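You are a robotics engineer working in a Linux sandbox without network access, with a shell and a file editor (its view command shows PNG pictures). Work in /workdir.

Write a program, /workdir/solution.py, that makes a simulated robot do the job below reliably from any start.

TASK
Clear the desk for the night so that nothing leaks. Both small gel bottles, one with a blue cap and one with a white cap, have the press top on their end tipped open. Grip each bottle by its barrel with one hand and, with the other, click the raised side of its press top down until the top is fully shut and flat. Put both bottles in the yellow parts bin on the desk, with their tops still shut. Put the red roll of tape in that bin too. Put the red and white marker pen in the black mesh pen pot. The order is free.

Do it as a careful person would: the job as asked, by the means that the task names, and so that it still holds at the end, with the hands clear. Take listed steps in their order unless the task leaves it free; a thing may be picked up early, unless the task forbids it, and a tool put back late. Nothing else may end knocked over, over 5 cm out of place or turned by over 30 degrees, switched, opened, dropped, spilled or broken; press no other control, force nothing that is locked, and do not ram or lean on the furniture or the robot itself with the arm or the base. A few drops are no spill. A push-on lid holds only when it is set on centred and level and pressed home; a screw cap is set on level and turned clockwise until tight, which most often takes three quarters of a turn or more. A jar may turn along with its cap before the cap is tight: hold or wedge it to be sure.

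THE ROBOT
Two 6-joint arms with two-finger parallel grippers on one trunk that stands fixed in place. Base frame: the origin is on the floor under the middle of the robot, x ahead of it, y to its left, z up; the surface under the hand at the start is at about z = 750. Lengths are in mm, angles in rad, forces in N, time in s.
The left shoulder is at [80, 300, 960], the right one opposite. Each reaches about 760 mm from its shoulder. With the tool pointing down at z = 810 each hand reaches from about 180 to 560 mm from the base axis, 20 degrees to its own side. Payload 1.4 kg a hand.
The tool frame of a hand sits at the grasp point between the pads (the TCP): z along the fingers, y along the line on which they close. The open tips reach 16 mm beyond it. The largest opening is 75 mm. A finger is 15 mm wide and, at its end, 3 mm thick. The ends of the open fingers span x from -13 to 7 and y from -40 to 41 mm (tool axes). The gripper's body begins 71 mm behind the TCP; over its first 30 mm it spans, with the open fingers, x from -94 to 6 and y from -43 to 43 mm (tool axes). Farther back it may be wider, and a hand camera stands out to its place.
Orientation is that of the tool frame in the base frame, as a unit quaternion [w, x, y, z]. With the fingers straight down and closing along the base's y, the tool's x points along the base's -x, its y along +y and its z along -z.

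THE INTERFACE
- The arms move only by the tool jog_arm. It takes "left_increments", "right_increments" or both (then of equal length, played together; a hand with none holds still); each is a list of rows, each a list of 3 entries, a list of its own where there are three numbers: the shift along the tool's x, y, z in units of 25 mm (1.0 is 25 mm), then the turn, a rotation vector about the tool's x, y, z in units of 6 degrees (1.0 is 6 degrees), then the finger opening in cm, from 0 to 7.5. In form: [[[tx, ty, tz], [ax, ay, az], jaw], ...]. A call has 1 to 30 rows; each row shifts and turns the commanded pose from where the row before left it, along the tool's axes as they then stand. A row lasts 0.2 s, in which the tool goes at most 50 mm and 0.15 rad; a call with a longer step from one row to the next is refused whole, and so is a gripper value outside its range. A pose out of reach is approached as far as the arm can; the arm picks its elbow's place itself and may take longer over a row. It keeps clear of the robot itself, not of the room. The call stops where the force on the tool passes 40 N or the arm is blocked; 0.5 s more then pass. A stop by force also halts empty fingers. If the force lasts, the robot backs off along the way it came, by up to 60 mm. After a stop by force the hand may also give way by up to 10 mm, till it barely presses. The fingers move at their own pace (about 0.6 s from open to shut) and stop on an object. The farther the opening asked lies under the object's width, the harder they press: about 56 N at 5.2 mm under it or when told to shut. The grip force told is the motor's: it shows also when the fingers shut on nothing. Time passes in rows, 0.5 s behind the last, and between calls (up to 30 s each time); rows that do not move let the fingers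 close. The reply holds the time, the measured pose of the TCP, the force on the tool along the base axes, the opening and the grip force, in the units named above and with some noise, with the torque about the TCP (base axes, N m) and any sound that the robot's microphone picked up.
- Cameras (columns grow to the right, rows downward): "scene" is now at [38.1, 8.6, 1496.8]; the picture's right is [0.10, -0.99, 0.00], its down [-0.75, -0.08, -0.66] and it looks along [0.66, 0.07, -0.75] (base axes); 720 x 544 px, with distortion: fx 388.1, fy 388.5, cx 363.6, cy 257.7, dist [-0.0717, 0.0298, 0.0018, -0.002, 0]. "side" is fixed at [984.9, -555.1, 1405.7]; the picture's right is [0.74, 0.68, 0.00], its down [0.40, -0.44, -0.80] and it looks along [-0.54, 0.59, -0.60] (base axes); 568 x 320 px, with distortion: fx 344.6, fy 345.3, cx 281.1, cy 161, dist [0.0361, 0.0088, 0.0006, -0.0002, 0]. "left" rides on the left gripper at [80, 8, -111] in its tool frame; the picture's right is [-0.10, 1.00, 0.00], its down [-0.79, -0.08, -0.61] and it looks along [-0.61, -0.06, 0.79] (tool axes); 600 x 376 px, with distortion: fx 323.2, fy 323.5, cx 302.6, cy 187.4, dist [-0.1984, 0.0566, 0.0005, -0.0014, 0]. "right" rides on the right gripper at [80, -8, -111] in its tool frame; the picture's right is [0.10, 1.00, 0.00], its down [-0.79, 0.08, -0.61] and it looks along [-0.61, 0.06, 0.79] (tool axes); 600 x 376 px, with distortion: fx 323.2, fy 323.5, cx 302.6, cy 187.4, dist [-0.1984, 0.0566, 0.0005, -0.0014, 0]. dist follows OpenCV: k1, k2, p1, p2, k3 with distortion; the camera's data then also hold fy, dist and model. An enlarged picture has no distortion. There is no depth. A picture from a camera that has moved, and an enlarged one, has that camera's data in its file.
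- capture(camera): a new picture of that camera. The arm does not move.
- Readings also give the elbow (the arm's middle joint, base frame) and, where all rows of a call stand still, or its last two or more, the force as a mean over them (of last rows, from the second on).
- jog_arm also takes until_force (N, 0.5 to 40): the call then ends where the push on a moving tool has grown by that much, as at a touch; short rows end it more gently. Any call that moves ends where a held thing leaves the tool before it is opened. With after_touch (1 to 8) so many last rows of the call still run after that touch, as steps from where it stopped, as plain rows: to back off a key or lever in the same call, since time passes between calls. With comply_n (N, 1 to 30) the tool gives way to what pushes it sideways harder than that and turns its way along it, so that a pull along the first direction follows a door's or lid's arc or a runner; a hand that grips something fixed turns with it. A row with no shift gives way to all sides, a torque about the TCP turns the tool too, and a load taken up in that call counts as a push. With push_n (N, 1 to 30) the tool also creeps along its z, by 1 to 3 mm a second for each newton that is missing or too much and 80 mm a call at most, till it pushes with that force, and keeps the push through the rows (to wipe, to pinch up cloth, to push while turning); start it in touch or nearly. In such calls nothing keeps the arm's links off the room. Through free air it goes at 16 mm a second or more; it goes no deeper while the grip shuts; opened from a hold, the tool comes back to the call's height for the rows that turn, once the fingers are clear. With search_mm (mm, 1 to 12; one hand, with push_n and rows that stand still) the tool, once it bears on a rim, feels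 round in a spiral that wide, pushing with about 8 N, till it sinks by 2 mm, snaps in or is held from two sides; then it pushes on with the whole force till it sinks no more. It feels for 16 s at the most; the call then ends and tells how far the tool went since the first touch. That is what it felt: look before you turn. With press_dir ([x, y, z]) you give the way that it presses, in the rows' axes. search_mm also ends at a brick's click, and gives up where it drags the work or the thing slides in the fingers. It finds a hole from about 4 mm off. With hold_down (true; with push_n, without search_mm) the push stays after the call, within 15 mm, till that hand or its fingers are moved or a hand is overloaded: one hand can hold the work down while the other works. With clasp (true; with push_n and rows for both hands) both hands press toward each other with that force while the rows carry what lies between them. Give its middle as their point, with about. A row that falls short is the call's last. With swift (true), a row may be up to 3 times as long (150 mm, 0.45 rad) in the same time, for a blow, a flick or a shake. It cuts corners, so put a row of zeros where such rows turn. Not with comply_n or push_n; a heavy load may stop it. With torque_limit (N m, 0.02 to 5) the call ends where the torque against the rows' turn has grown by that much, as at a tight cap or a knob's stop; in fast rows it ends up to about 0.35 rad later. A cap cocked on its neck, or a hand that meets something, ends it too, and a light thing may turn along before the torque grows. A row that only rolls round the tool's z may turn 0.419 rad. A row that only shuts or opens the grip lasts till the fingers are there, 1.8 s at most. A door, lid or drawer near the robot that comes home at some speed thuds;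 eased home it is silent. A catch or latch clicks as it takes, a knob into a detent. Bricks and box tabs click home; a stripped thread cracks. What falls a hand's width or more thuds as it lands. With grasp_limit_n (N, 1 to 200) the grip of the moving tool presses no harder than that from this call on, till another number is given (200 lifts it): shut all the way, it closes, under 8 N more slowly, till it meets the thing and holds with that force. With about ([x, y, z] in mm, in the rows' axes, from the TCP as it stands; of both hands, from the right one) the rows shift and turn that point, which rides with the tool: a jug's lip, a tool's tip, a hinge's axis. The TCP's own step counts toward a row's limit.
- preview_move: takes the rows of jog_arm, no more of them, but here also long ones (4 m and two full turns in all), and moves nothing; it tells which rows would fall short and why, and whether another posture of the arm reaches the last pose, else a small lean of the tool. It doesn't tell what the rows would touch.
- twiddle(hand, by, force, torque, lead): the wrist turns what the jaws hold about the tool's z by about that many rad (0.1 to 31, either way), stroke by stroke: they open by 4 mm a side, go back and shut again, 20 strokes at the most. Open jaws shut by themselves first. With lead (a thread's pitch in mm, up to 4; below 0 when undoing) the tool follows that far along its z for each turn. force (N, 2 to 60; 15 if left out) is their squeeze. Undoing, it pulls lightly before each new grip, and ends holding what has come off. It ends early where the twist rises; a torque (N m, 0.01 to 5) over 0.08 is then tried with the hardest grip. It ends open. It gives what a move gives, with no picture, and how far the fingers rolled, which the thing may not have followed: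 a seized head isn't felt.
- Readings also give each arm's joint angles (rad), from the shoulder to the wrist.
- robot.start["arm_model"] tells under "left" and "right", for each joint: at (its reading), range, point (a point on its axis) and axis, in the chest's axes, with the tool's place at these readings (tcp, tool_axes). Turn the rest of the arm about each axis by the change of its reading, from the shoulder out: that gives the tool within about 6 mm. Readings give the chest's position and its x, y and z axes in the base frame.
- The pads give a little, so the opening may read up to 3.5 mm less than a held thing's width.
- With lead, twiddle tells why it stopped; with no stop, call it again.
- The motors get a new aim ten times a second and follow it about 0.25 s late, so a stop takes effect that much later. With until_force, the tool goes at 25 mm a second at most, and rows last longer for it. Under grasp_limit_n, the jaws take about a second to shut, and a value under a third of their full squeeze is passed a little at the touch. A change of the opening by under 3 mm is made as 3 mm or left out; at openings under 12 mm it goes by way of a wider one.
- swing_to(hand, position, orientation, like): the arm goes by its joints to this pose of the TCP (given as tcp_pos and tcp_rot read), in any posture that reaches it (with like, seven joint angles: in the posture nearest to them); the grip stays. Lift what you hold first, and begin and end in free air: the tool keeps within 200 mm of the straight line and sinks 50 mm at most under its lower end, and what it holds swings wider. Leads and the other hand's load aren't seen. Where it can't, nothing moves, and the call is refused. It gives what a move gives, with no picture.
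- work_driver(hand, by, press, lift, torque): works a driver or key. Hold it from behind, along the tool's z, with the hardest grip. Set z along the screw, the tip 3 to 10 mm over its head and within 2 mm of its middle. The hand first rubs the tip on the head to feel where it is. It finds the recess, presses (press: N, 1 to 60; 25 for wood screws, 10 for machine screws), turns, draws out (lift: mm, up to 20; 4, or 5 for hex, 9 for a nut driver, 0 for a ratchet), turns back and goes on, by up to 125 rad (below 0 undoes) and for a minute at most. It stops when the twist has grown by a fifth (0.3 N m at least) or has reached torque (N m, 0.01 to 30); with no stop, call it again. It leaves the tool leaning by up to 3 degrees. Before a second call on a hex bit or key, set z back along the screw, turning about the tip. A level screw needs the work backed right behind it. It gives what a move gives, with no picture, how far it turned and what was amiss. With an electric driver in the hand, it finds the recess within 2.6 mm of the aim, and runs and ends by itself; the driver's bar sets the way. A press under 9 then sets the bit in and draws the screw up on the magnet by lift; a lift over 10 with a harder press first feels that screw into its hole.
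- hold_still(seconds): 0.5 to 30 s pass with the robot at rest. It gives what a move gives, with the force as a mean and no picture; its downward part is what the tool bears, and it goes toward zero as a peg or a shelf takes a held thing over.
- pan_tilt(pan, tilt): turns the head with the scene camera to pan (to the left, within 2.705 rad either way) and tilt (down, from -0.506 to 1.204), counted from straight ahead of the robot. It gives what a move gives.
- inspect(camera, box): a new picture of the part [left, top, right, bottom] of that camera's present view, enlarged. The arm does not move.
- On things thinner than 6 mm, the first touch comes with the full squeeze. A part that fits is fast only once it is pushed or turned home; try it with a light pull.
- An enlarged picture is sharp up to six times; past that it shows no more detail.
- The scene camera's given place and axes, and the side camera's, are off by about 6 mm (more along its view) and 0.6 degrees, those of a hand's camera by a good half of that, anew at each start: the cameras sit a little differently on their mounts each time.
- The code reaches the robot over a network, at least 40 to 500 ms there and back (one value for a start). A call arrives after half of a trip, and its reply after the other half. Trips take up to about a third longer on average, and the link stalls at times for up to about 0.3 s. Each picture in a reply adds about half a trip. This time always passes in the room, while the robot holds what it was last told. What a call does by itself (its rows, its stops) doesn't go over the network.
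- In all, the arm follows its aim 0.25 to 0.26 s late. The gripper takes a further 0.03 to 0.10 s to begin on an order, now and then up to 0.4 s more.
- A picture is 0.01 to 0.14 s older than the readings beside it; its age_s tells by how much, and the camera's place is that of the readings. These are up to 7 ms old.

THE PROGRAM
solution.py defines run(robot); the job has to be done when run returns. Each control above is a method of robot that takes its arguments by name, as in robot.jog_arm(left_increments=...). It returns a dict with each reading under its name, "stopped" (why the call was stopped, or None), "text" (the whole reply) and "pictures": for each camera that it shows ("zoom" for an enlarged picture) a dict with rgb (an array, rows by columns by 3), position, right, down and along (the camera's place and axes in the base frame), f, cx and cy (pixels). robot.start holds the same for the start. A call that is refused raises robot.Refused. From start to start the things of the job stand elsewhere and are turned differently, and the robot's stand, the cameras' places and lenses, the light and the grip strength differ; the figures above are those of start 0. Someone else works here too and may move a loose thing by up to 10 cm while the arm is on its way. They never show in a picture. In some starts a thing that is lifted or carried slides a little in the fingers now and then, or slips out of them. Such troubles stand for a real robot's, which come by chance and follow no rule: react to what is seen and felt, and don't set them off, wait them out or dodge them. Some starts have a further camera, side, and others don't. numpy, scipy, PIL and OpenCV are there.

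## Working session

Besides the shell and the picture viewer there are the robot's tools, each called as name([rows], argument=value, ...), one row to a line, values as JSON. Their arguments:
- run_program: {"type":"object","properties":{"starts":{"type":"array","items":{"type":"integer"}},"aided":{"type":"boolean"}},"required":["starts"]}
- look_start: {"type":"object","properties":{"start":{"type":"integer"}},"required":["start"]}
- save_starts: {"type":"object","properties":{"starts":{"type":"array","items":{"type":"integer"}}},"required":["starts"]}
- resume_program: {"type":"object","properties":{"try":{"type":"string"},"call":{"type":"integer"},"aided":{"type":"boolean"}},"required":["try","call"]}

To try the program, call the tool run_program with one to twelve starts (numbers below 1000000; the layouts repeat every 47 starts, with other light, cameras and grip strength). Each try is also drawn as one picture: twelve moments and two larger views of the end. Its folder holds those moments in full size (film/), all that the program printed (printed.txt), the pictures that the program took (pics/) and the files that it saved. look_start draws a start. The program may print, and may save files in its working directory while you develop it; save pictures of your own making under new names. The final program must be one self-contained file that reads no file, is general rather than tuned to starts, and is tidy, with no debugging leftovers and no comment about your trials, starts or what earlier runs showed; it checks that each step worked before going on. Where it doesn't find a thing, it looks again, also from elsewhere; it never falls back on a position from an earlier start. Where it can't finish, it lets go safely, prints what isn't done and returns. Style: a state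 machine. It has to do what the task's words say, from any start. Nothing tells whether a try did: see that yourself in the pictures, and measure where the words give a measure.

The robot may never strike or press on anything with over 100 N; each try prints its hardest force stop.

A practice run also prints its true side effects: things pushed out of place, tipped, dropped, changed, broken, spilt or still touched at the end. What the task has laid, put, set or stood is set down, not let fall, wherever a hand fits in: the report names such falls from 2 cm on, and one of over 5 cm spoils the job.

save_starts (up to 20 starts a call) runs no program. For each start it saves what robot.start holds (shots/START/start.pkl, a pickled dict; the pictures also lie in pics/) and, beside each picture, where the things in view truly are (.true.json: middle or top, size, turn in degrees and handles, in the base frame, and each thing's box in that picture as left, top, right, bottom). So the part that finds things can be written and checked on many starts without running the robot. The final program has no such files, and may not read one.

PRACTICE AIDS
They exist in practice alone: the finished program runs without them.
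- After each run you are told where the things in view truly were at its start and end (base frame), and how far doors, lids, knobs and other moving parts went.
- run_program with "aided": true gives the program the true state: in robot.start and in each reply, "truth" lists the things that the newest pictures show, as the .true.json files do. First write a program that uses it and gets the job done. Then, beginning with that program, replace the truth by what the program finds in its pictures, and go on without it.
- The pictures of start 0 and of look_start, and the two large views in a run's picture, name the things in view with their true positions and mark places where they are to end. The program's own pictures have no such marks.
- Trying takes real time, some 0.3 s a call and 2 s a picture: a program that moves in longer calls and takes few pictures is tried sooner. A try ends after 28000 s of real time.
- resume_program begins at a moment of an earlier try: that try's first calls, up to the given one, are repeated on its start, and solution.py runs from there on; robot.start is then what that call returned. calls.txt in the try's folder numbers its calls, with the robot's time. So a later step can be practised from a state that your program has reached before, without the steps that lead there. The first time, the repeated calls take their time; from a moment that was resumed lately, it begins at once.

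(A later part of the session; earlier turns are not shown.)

```bash
cd /workdir; cat src/h_run.py
```

```text
# ------------------------------------------------------------ state machine

HEAD = {"pan": 0.15, "tilt": 0.95}
DESK_QUARTERS = np.array([[450, -170, DESK], [450, 220, DESK], [680, -160, DESK], [680, 200, DESK]])
SURE_OF_LABELS = 0.22
MOST_LOOKS, MOST_SEARCHES, MOST_TROUBLES, MOST_STEPS = 5, 3, 16, 60


class Job:
    """The states of the job; each does one step, checks it and returns the next state."""

    def __init__(self, robot):
        self.robot, self.world = robot, World(robot)
        self.arms, self.things = list(self.world.arms.values()), list(self.world.things.values())
        self.planner = Planner(self.world)
        self.strategy = Strategy(self.world, self.planner)
        self.plan = self.scene = None
        self.first_views = {}
        self.steps = self.dead_ends = self.gripped_width = 0

    # ---- seeing

    def picture(self, camera, points=None):
        """A view from a camera, enlarged round the points if they are given."""
        if points is None:
            return self.world.view(self.robot.capture(camera=camera)["pictures"][camera], camera)
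        whole = self.scene if camera == "scene" else self.world.hand_view(self.world.arms[camera])
        pixels = np.clip(whole.project(points), 0, whole.size)
        half = whole.size * np.clip((np.ptp(pixels, axis=0) / whole.size).max(), 1 / 6, 1) / 2
        middle = np.clip((pixels.min(0) + pixels.max(0)) / 2, half, whole.size - half)
        box = np.r_[middle - half, middle + half].astype(int).tolist()
        return self.world.view(self.robot.inspect(camera=camera, box=box)["pictures"]["zoom"], camera)

    def close_up(self, camera, thing, margin):
        margin += 100 * (thing.kind == "bin")
        return self.picture(camera, thing.pose[:3, 3] + block(*[(-margin, margin)] * 2, (-45, 60)))

    def overview(self):
        return self.picture("scene", block((190, 860), (-450, 450), (DESK, DESK + 60)))

    def all_in_place(self, view, wanted=None):
        """Learn from a view; the head takes a closer look at whatever is missed, or wanted and hidden."""
        self.world.observe(view)
        if view.camera in self.world.arms:
            self.world.arms[view.camera].upsets += self.world.agreement() < 0
        unseen = {thing: thing.missed for thing in self.world.on_desk()
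                  if thing.false_alarms < 2 and (thing.missed or (thing is wanted and not thing.seen))}
        for thing, missed in unseen.items():
            self.world.observe(self.close_up("scene", thing, 150))
            thing.doubted |= thing.missed or (thing is wanted and missed and not thing.seen)
        return not any(thing.doubted for thing in self.things)

    def trace(self, thing):
        """Find a thing again that seems to have moved."""
        before = thing.pose
        view = self.close_up("scene", thing, 160)
        self.world.observe(view)
        if self.world.find(view, thing, before[:3, 3], 135):
            if thing.is_container and not thing.touched:
                thing.home = thing.pose @ inverse(before) @ thing.home
        elif not thing.seen:
            self.world.lose(thing)
        if thing.pose is not None:
            thing.false_alarms = (thing.false_alarms + 1) * (displacement(before, thing.pose)[0] < 8)

    def find_missing(self, view, centre, radius):
        for thing in sorted(self.missing(), key=lambda thing: -WIDTH[thing.kind]):
            if self.world.find(view, thing, centre, radius) and thing.home is None:
                thing.home = thing.pose

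    def missing(self):
        return [thing for thing in self.things if thing.pose is None and not thing.inside]

    def unread(self):
        return [bottle for bottle in self.strategy.bottles if bottle in self.world.standing() and not bottle.lying
                and not self.strategy.stowed(bottle) and bottle.readings < 5 and bottle.certainty() < SURE_OF_LABELS]

    # ---- moving

    def travel(self, arm, pose):
        arm.follow(self.planner.path(arm, arm.joints_for(pose)))

    def park(self, arm):
        if arm.load:
            arm.follow(self.planner.path(arm, self.planner.aside(arm)))
        elif arm.miss(park_pose(arm)) > 40:
            self.travel(arm, park_pose(arm))

    def look_from(self, arm, point, wish=lambda cameras, q: 80 * cameras[:, 2, 2]):
        """Take the open hand to where its camera sees a point, from above unless wish says otherwise."""
        q = self.planner.viewpoint(arm, point, wish)
        arm.jaw = WIDEST_JAW
        arm.follow(self.planner.path(arm, q))

    def look_round(self, arm, postures):
        """Take the hand to where it sees several things, in a posture unlike the given ones."""
        places = np.array([thing.pose[:3, 3] for thing in self.world.on_desk()] + [[*MIDDLE, DESK]])
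        weights = np.exp(-np.linalg.norm(places - shoulder(arm.side), axis=1) / 150)

        def wish(cameras, q):
            x, y, z = np.moveaxis(carry(inverse(cameras), places), -1, 0)
            framed = (np.abs(x) < 0.7 * z) & (y > -0.45 * z) & (y < -0.02 * z)
            sameness = sum(np.exp(-(((q - other) / 0.8) ** 2).sum(1) / 2) for other in postures)
            return 60 * sameness - 25 * np.minimum((framed * 350 / np.maximum(z, 300)).sum(1), 3.5)

        self.look_from(arm, np.average(places, 0, weights), wish)

    def nearest_arms(self, point):
        return sorted(self.arms, key=lambda arm: np.linalg.norm(shoulder(arm.side) - point))

    def check_hold(self):
        arm, hold, thing = self.plan.arm, self.plan.hold, self.plan.thing
        if not hold.least < arm.width < hold.most:
            raise Trouble(f"the {arm.side} hand does not hold the {thing.name}")
        if thing.held and thing.hold is BY_BARREL and arm.width < min(self.gripped_width - 1.0, 2 * CAP_RADIUS + 0.4):
            thing.hold, thing.grip = BY_CAP, thing.grip @ frame(-23 * UP)
            raise Trouble(f"the {thing.name} slid in the {arm.side} hand")

    # ---- states: getting to know the desk

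    def survey(self):
        self.first_views = {arm: self.world.view(self.robot.start["pictures"][arm.side], arm.side) for arm in self.arms}
        self.robot.pan_tilt(**HEAD)
        self.scene = self.picture("scene")
        for arm in self.arms:
            arm.relax()
            arm.follow(arm.joints_for(np.array([shifted(arm.pose, 35 * UP), park_pose(arm)])))
        self.find_missing(self.overview(), *WORK_AREA)
        return self.calibrate

    def calibrate(self):
        """Let a hand look at the things from several sides, until they show how its joints are off."""
        arm = next(arm for arm in self.arms if arm.to_calibrate)
        if arm.calibrations:
            self.world.forget(arm)
        arm.calibrations += 1
        postures, agreed = [arm.first_read], 0
        while agreed < 2 and len(postures) <= MOST_LOOKS:
            self.look_round(arm, postures)
            postures.append(arm.q)
            view = self.picture(arm.side)
            self.world.observe(view, fingers=True)
            agreed += self.world.agreement() > 1
            if self.world.agreement() < 0:
                self.world.forget(arm)
                agreed = 0
            self.find_missing(view, *WORK_AREA)
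        arm.upsets = 0
        if arm in self.first_views:
            self.world.observe(self.first_views.pop(arm), fingers=True)
        self.park(arm)
        return self.calibrate if arm.other.to_calibrate else self.review

    def review(self):
        """With both hands out of the way, see whether all is still where it is thought to be."""
        for arm in self.arms:
            self.park(arm)
        view = self.overview()
        self.all_in_place(view)
        for thing in self.things:
            if thing.doubted and thing in self.world.standing():
                self.trace(thing)
            thing.doubted = thing.touched = False
        if not any(thing.handled for thing in self.things):
            self.world.settle(view)
        return self.choose

    def search(self):
        """Look for missing things with the head, then with the hands from over the bin and the desk."""
        for thing in self.missing():
            thing.searches += 1
        for place in DESK_QUARTERS:
            if self.missing():
                view = self.picture("scene", place + block((-150, 150), (-220, 220), (0, 90)))
                self.world.observe(view)
                self.find_missing(view, place, 240)
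        boxes = [thing for thing in self.world.standing() if thing.is_container]
        for box, place in [*((box, box.pose[:3, 3]) for box in boxes), *((None, place) for place in DESK_QUARTERS)]:
            if self.missing():
                arm = self.nearest_arms(place)[0]
                self.look_from(arm, place)
                view = self.picture(arm.side)
                self.world.observe(view)
                self.find_missing(view, place, 280)
                for thing in self.missing():
                    if box and box is self.strategy.goal(thing) and self.world.glimpse(view, thing, box):
                        thing.inside = box
                self.park(arm)
        return self.review

    def read_labels(self):
        """Look at a bottle from the side; its back label marks the raised side of the top."""
        bottle = self.unread()[0]
        bottle.readings += 1
        if bottle.readings == 1:
            return self.choose if self.all_in_place(self.close_up("scene", bottle, 40)) else self.review
        barrel = bottle.pose[:3, 3] + np.outer([-25, 0], UP)
        arm = self.nearest_arms(barrel[1])[bottle.readings == 4]

        def wish(cameras, q):
            way = unit(cameras[:, :3, 3] - barrel[1])
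            hidden = np.mean([self.world.hidden(bottle, np.tile(point, (len(q), 1)), way) for point in barrel], 0)
            again = sum(np.exp(4 * (way @ other - 1)) for other in bottle.read_from)
            return 200 * hidden + 60 * again - 90 * np.abs(way @ bottle.pose[:3, 1]) + 60 * way[:, 2]

        self.look_from(arm, barrel[1], wish)
        view = self.close_up(arm.side, bottle, 60)
        bottle.read_from.append(unit(view.pose[:3, 3] - barrel[1]))
        self.all_in_place(view, bottle)
        return self.review

    # ---- states: choosing

    def choose(self):
        self.plan = None
        self.steps += 1
        if self.steps > MOST_STEPS or not self.strategy.left_to_do():
            return self.finish
        if not any(arm.load for arm in self.arms):
            if any(arm.to_calibrate for arm in self.arms):
                return self.calibrate
            if any(thing.searches < MOST_SEARCHES for thing in self.missing()):
                return self.search
            if self.unread():
                return self.read_labels
        self.plan = self.strategy.next_plan()
        if self.plan:
            self.dead_ends = 0
            return self.transport if self.plan.thing.held else self.approach
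        self.dead_ends += 1
        self.strategy.loosen()
        return self.choose if self.dead_ends < 3 else self.finish

    # ---- states: taking hold

    def approach(self):
        """Bring the hand close, and correct the grip by what its camera sees."""
        plan, thing, arm = self.plan, self.plan.thing, self.plan.arm
        planned = thing.pose
        arm.jaw = plan.hold.open
        self.travel(arm, plan.before)
        if not self.all_in_place(self.picture(arm.side), thing):
            return self.review
        shift, turn = displacement(planned, thing.pose)
        if shift > 15 or turn > (0.4 if plan.hold in (BY_FACES, BY_BARREL) else np.inf if thing.is_round else 0.2):
            return self.review
        change = frame(thing.pose[:3, 3] - planned[:3, 3]) if thing.is_round else thing.pose @ inverse(planned)
        self.plan = plan._replace(take=change @ plan.take, before=change @ plan.before)
        return self.grip

    def grip(self):
        plan, thing, arm = self.plan, self.plan.thing, self.plan.arm
        arm.glide(plan.before)
        arm.glide(shifted(plan.take, 26 * unit(plan.before[:3, 3] - plan.take[:3, 3])), 2.0)
        thing.touched, thing.false_alarms = True, 0
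        thing.failed_grips.append((arm, plan.hold))
        self.world.put(thing, thing.pose, 2.0, 0.02)
        if arm.glide(plan.take, 1.8, 10, free=False) > 8:
            self.world.doubt_arm(arm, 3 * ARM_DRIFT)
            raise Trouble(f"the {arm.side} hand did not get to the {thing.name}")
        arm.fingers(0, plan.hold.squeeze)
        if arm.width < plan.hold.least:
            thing.missed_at.append(thing.pose[:3, 3])
        self.check_hold()
        thing.missed_at, thing.failed_grips, self.gripped_width = [], [], arm.width
        if isinstance(plan, Station):
            return self.press
        thing.handled += 1
        if isinstance(plan, Slide):
            return self.slide
        arm.load, thing.held, thing.inside = thing, True, None
        thing.hold, thing.grip = plan.hold, inverse(arm.pose) @ thing.pose
        thing.grip[1, 3] = (inverse(plan.take) @ thing.pose)[1, 3]
        arm.glide(shifted(arm.pose, 28 * UP), stride=16, free=False)
        return self.transport

    # ---- states: carrying and sliding

    def transport(self):
        """Carry the thing to above its spot, and correct the spot by what the hand's camera sees."""
        plan, thing, arm, container = self.plan, self.plan.thing, self.plan.arm, self.plan.spot.container
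        self.check_hold()
        self.travel(arm, plan.above)
        self.check_hold()
        planned = container and container.pose
        if not self.all_in_place(self.picture(arm.side), container):
            return self.review
        rest = container.pose @ inverse(planned) @ plan.rest if container else plan.rest
        put = rest @ inverse(thing.grip)
        self.plan = plan._replace(rest=rest, put=put, above=put @ inverse(plan.put) @ plan.above)
        return self.set_down if self.planner.fits(self.plan) else self.choose

    def set_down(self):
        plan, thing, arm, container = self.plan, self.plan.thing, self.plan.arm, self.plan.spot.container
        if container:
            container.touched = True
        arm.glide(plan.above, 2.5)
        arm.glide(shifted(plan.put, 14 * unit(plan.above[:3, 3] - plan.put[:3, 3])), 2.5)
        self.check_hold()
        arm.glide(shifted(plan.put, -1.5 * UP), 4.0, 9, free=False)
        rest = arm.pose @ thing.grip
        arm.fingers(plan.hold.free)
        arm.load = None
        self.world.set_down(thing, rest, container)
        arm.glide(shifted(arm.pose, 24 * unit(plan.above[:3, 3] - plan.put[:3, 3])), stride=13, free=False)
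        arm.glide(plan.above, stride=40)
        return self.confirm

    def confirm(self):
        """See that the thing has stayed where it was put."""
        thing, container = self.plan.thing, self.plan.spot.container

        def shows(view):
            self.world.observe(view)
            return thing.seen or bool(container and self.world.glimpse(view, thing, container))

        if not shows(self.picture(self.plan.arm.side)):
            self.park(self.plan.arm)
            if not shows(self.close_up("scene", thing, 100)):
                self.world.lose(thing)
        return self.review

    def slide(self):
        plan, thing, arm = self.plan, self.plan.thing, self.plan.arm
        grip = inverse(plan.hand[0]) @ plan.track[0]
        try:
            arm.follow(arm.line(plan.hand[1:], 12))
            arm.glide(plan.hand[-1], 4.0, free=False)
            self.check_hold()
        finally:
            pose = arm.pose @ grip
            self.world.put(thing, resting(thing.kind, yaw_of(pose), pose[:3, 3]), 8.0, 0.08)
            thing.stops.append(thing.pose)
        arm.relax()
        arm.fingers(plan.hold.free)
        arm.glide(shifted(arm.pose, plan.before[:3, 3] - plan.take[:3, 3]), stride=16, free=False)
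        return self.review

    # ---- states: shutting a bottle

    def press(self):
        """One hand holds the barrel; the other clicks the top."""
        plan, bottle, holder, presser = self.plan, self.plan.thing, self.plan.arm, self.plan.arm.other
        across = unit(holder.pose[:3, 1] * [1, 1, 0])
        centred = shifted(bottle.pose, across * (across @ (holder.pose[:3, 3] - bottle.pose[:3, 3])))
        self.world.put(bottle, centred, 2.0, 0.02)

        def over(height, lever=PRESS_LEVERS[0]):
            stand = frame(bottle.pose[:3, 3], centred[:3, :3])
            return shifted(self.planner.press_pose(stand, plan.turn, lever), height * UP)

        presser.jaw = 0.0
        self.travel(presser, over(45))
        for lever in PRESS_LEVERS:
            presser.glide(over(26))
            if presser.jaw:
                presser.fingers(0)
            self.world.observe(self.close_up(presser.side, bottle, 50))
            presser.glide(over(15, lever), 2.5)
            self.check_hold()
            bottle.shut = presser.press(over(0, lever))
            if bottle.shut:
                return self.let_go
        bottle.votes, bottle.readings = 0 * bottle.votes, 1
        bottle.failed_at.append((holder, bottle.pose[:3, 3]))
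        self.let_go()
        raise Trouble(f"the top of the {bottle.name} did not click")

    def let_go(self):
        holder, presser = self.plan.arm, self.plan.arm.other
        presser.glide(shifted(presser.pose, 40 * UP), stride=21, free=False)
        self.park(presser)
        holder.fingers(self.plan.hold.free)
        holder.glide(self.plan.before, stride=16, free=False)
        return self.review

    # ---- states: trouble and the end

    def back_off(self):
        """Open each hand that carries nothing, and take both away from what they are near."""
        for arm in sorted(self.arms, key=lambda arm: -arm.pose[2, 3]):
            thing = arm.load
            if thing and not thing.hold.least < arm.width < thing.hold.most:
                arm.load = None
                self.world.lose(thing)
            if arm.pose[2, 3] < DESK + 160:
                arm.relax()
                if not arm.load:
                    arm.fingers(max(arm.jaw, arm.width + 16))
            for _ in range(3):
                if arm.balls(arm.q, arm.width)[:, 2].min() < DESK + 135:
                    arm.glide(self.planner.escape(arm), stride=16, free=False)
            self.park(arm)

    def recover(self):
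        """Start over from what is seen."""
        self.back_off()
        if self.plan:
            self.plan.arm.upsets += 1
            self.plan.thing.doubted = not self.plan.thing.inside
        self.plan = None
        return self.review if self.scene else self.survey

    def finish(self):
        """Set down what is still held, clear the hands, and tell what is not done."""
        with suppress(Trouble, self.robot.Refused):
            self.back_off()
            for arm in [arm for arm in self.arms if arm.load]:
                anywhere = OnDesk(self.world, lambda poses: 0.1 * distance_from(MIDDLE, poses))
                self.plan = self.planner.move(arm, arm.load, arm.load.hold, anywhere, 3)
                self.travel(arm, self.plan.above)
                self.set_down()
                self.park(arm)
        for task in self.strategy.left_to_do():
            print("not done:", task)


def run(robot):
    job = Job(robot)
    state, troubles = job.survey, 0
    while state:
        try:
            state = state()
        except (Trouble, robot.Refused) as trouble:
            print("trouble:", trouble)
            troubles += 1
            state = job.recover if troubles < MOST_TROUBLES else job.finish
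```

```bash
cd /workdir; cat src/g_job.py
```

```text
# ------------------------------------------------------------ what to do next

GOOD_ENOUGH = 170.0
LEAST_FALL, MOST_FALL, MOST_BRUSH = 12.0, 38.0, 14.0
MIDDLE = np.array([440.0, 0.0])
FOOTPRINT = defaultdict(lambda: np.zeros((1, 3)), marker=np.outer([-55, 0, 55], [1, 0, 0]),
                        bin=np.array([[x, y, 0] for x in (-45, 45) for y in (-90, 0, 90)]))
CLEAR_OF = {"bottle": 47.0, "tape": 59.0, "marker": 48.0, "pot": 68.0, "bin": 68.0}


def cheapest(plans):
    """The cheapest of the plans, or None if none is possible."""
    return min((plan for plan in plans if plan and plan.cost < IMPOSSIBLE), key=lambda plan: plan.cost, default=None)


def displacement(pose, poses):
    """How far poses are shifted and turned from a pose on the desk."""
    return distance_from(pose[:2, 3], poses), np.abs(wrap(yaw_of(poses) - yaw_of(pose)))


def overreach(side, flat, poses):
    """By how much poses of the bin are too far for an arm to set a flat or an upright thing on its floor."""
    far = distance_from(shoulder(side), poses)
    askew = np.arccos(np.clip(((poses[..., :2, 3] - shoulder(side)[:2]) * poses[..., :2, 1]).sum(-1) / far, -1, 1))
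    return far - np.interp(askew, [0.5, 1.05, 1.5], [660, 620, 585] if flat else [715, 690, 670])


@contextmanager
def supposing(poses):
    """Plan for a while as if things had these poses."""
    actual = {thing: thing.pose for thing in poses}
    for thing in poses:
        thing.pose = poses[thing]
    yield
    for thing in poses:
        thing.pose = actual[thing]


def apart(pose, other):
    shift, turn = displacement(pose, other)
    return shift > 40 or turn > 0.44


def astray(container):
    return apart(container.home, container.pose)


class Strategy:
    """Chooses the next Move, Slide or Station from the state of things."""

    def __init__(self, world, planner):
        self.world, self.planner, self.arms = world, planner, list(world.arms.values())
        self.tape, self.marker, self.pot, self.bin = (world.things[name] for name in ("tape", "marker", "pot", "bin"))
        self.bottles = [world.things["blue bottle"], world.things["white bottle"]]
        self.most_fall = LEAST_FALL

    def loosen(self):
        """In a dead end, allow more than before."""
        self.most_fall = min(self.most_fall + 12, MOST_FALL)
        self.planner.brush = min(self.planner.brush + 7, MOST_BRUSH)
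        for thing in self.world.things.values():
            thing.handled = min(thing.handled, 2)

    def goal(self, thing):
        """The container that a thing is ready to go into, if any."""
        if thing.is_container or thing.to_press:
            return None
        return self.pot if thing is self.marker else self.bin

    def stowed(self, thing):
        return thing.inside is not None and thing.inside is self.goal(thing)

    def left_to_do(self):
        tasks = [f"shut the {bottle.name}" for bottle in self.bottles if not bottle.shut]
        tasks += [f"put the {thing.name} away" for thing in (*self.bottles, self.tape, self.marker)
                  if not self.stowed(thing)]
        return tasks + [f"put the {box.name} back" for box in (self.bin, self.pot)
                        if box.pose is not None and astray(box)]

    def next_plan(self):
        plan = next(filter(None, self.options()), None)
        by_cap = isinstance(plan, Move) and plan.hold is BY_CAP and not (plan.thing.held or plan.thing.lying)
        if by_cap and not (plan.spot.container or plan.thing.inside) and plan.thing.handled < 2:
            return self.skimming(plan) or plan
        return plan

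    def options(self):
        """Plans for the open tasks, most urgent first; None where a task can't be done just now."""
        for arm in self.arms:
            if arm.load:
                yield self.placing(arm)
                return
        known = [thing for thing in self.world.standing() if not self.stowed(thing)]
        bottles = sorted((bottle for bottle in self.bottles if bottle in known),
                         key=lambda bottle: (bottle.to_press, distance_from(MIDDLE, bottle.pose)))
        if self.bin in known and self.tape in known:
            yield self.stowing(self.tape)
        for bottle in bottles:
            if bottle.to_press:
                plan = self.shutting(bottle)
                if not (plan and plan.cost < GOOD_ENOUGH) and self.bin in known and astray(self.bin):
                    yield self.putting_back(self.bin)
                yield plan
            elif self.bin in known:
                yield self.stowing(bottle)
        strays = [box for box in (self.bin, self.pot) if box in known and astray(box)]
        if strays and self.marker in known:
            with supposing({box: box.home for box in strays}):
                boxed_in = not self.fetching(self.marker)
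            yield boxed_in and self.fetching(self.marker)
        for box in strays:
            yield self.putting_back(box)
        if self.marker in known and self.pot in known:
            yield self.stowing(self.marker)

    def spot_for(self, thing, extra_fall=0.0):
        if thing is self.marker:
            return InPot(self.pot)
        more_to_come = any(bottle is not thing and not bottle.inside for bottle in self.bottles)
        return InBin(self.bin, self.most_fall + extra_fall, more_to_come)

    def moving(self, thing, spot, ignore=()):
        """The best move of a thing to a spot; further holds are tried only if the usual one is poor."""
        best = None
        for hold in holds_for(thing):
            if not (best and best.cost < GOOD_ENOUGH / 2):
                best = cheapest([best, *(self.planner.move(arm, thing, hold, spot, ignore=ignore) for arm in self.arms)])
        return best

    def placing(self, arm):
        """Where a thing that is in the hand can go: into its container, or else onto the desk."""
        thing, goal = arm.load, self.goal(arm.load)
        spots = [self.spot_for(thing, 6.0)] if goal and goal.pose is not None and not arm.to_calibrate else []
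        moves = (self.planner.move(arm, thing, thing.hold, spot, 2) for spot in [*spots, self.handy(thing, arm.side)])
        return next((move for move in moves if move.cost < IMPOSSIBLE), None)

    def loose(self, but):
        """The things that could be moved out of the way, the handiest first."""
        return [thing for thing in (self.marker, self.tape, *self.bottles, self.pot, self.bin)
                if thing.pose is not None and not thing.inside and thing not in but]

    def stowing(self, thing):
        """Into the container at once, by way of the middle of the desk, or after fetching the bin."""
        spot = self.spot_for(thing)
        direct = self.moving(thing, spot)
        if direct and direct.cost < GOOD_ENOUGH:
            return direct
        first = self.fetching(thing)
        if not (direct or first):
            return self.freeing(thing)
        if thing.lying:
            return direct or first
        best = cheapest([direct, first and thing.handled < 6 and self.relayed(first, spot)])
        if spot.container is self.bin and self.bin.handled < 6 and not (best and best.cost < GOOD_ENOUGH + 50):
            return self.fetching_bin(thing) or best
        return best

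    def handy(self, thing, side):
        """The middle of the desk, where both arms reach, and this one easily."""
        def wish(poses):
            way = unit(poses[:, :2, 3] - shoulder(side)[:2])
            across = (way * poses[:, :2, 1]).sum(1) * (thing is not self.tape)
            cap_away = (way * poses[:, :2, 2]).sum(1)
            return 0.3 * distance_from(MIDDLE + [0, 70 * SIDE[side]], poses) + 40 * across ** 2 + 40 * cap_away
        return OnDesk(self.world, wish)

    def fetching(self, thing, ignore=()):
        """The best move of a thing to a handy place for the arm that is nearer to its container."""
        container = self.pot if thing is self.marker else self.bin
        side = "left" if container.pose is None or container.pose[1, 3] > 0 else "right"
        return self.moving(thing, self.handy(thing, side), ignore)

    def skimming(self, move):
        """A bottle may drop from a grip on its cap, so it is rather slid toward its new place than carried."""
        def wish(poses):
            shift, turn = displacement(move.rest, poses)
            return 0.6 * shift + 40 * turn
        return cheapest(self.planner.slide(arm, move.thing, wish) for arm in self.arms)

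    def relayed(self, first, spot):
        """A first move, priced by the move to the spot that could follow it."""
        with supposing({first.thing: first.rest}):
            second = self.moving(first.thing, spot)
        return second and first._replace(cost=second.cost + 50)

    def unblocking(self, others, attempt, waiting=()):
        """Clear away one or two of the other things, without which attempt(blockers) gives a plan."""
        enough = set()
        for blockers in [*combinations(others, 1), *combinations(others, 2)]:
            later = enough.isdisjoint(blockers) and attempt(blockers)
            plan = later and self.clearing(blockers[0], [*waiting, later])
            if plan:
                return plan
            enough.update(blockers if later and len(blockers) == 1 else ())
        return None

    def freeing(self, thing):
        """Clear away what keeps the hands from gripping a thing."""
        near = [other for other in self.loose([thing]) if distance_from(thing.pose[:2, 3], other.pose) < 250]
        return self.unblocking(near, lambda blockers: self.fetching(thing, blockers))

    def fetching_bin(self, thing):
        """Slide the bin nearer, to where the thing can be set on its floor."""
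        def too_far(poses):
            return np.array([overreach(side, thing is self.tape, poses) for side in SIDE])

        now = too_far(self.bin.pose).min()
        relay = np.array([[np.clip(distance_from(shoulder(side), thing.pose) - 540, 0, 60) / 2] for side in SIDE])
        for allowed in sorted({min(12, now - 30), min(75, now - 30)}):
            def wish(poses):
                far = too_far(poses)
                return barrier(far.min(0) - allowed, 5) + (1.5 * np.maximum(far - min(0, now - 55), 0) + relay).min(0)

            plan = self.sliding(self.bin, wish)
            if plan and plan.thing is self.bin:
                with supposing({self.bin: plan.track[-1]}):
                    boxed_in = not self.fetching(thing)
                plan = boxed_in and self.clearing(thing, [plan]) or plan
            if plan:
                return plan
        return None

    def putting_back(self, container):
        """Slide a container home, or else to an earlier stop on its way from there."""
        def toward(goal):
            def wish(poses):
                shift, turn = displacement(goal, poses)
                return 3 * shift + 250 * turn + barrier(np.maximum(shift - 32, 100 * (turn - 0.37)), 10)
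            return self.sliding(container, wish)

        goals = takewhile(lambda goal: apart(goal, container.pose), [container.home, *container.stops])
        return next(filter(None, map(toward, goals)), None)

    def sliding(self, container, wish, waiting=()):
        """Slide a container, or first clear away what blocks it, but nothing that the waiting plans are for."""
        def slide(arms, ignore):
            return cheapest(self.planner.slide(arm, container, wish, ignore) for arm in arms)

        others = self.loose([container, *(later.thing for later in waiting)])
        plan = slide(self.arms, [])
        unblocked = not plan and slide(self.arms, others)
        return plan or unblocked and self.unblocking(others, lambda blockers: slide([unblocked.arm], blockers), waiting)

    def clearing(self, thing, waiting):
        """Get a thing out of the way of the moves and slides that wait for this."""
        if thing.handled >= 4:
            return None
        swept = []
        for later in waiting:
            hand = hand_balls(later.arm.side, later.hold.open)
            swept += [moved_balls(np.array([later.take, later.before]), hand)]
            if isinstance(later, Slide):
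                swept += [moved_balls(later.hand, hand), moved_balls(later.track, BALLS[later.thing.kind])]
        swept = np.concatenate([balls.reshape(-1, 4) for balls in swept])
        swept = cKDTree(swept[swept[:, 2] < DESK + 2 * REST_HEIGHT[thing.kind] + 40, :2])

        def wish(poses):
            room = swept.query(carry(poses, FOOTPRINT[thing.kind])[..., :2], distance_upper_bound=120)[0].min(1)
            lack = CLEAR_OF[thing.kind] - room
            return barrier(lack, 5) + 0.8 * np.maximum(lack + 50, 0) + 0.1 * distance_from(thing.pose[:2, 3], poses)

        if thing.is_container:
            return self.sliding(thing, wish, waiting)
        away = self.moving(thing, InPot(self.pot)) if thing is self.marker and self.pot.pose is not None else None
        return away or self.moving(thing, OnDesk(self.world, wish))

    def shutting(self, bottle):
        """Hold and press where the bottle stands, or first take it to where both hands can."""
        stay = None if bottle.lying or bottle.inside else cheapest(self.planner.station(arm, bottle) for arm in self.arms)
        if stay and (stay.cost < GOOD_ENOUGH or bottle.handled >= 3):
            return stay
        if bottle.handled >= 8:
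            return None
        stations = [self.planner.station(arm, bottle, lambda poses: 0.05 * distance_from(bottle.pose[:2, 3], poses))
                    for arm in self.arms]
        moves = []
        for station in stations:
            if station.cost < (stay.cost - 50 if stay else IMPOSSIBLE):
                spot = OnDesk(self.world, lambda poses: 0, [*station.stand[:2, 3], yaw_of(station.stand), 0], 0)
                move = self.moving(bottle, spot)
                moves.append(move and move._replace(cost=move.cost + station.cost))
        plan = cheapest(moves) or stay
        if plan is None and cheapest(stations):
            plan = self.fetching(bottle) or self.freeing(bottle)
        return plan
```

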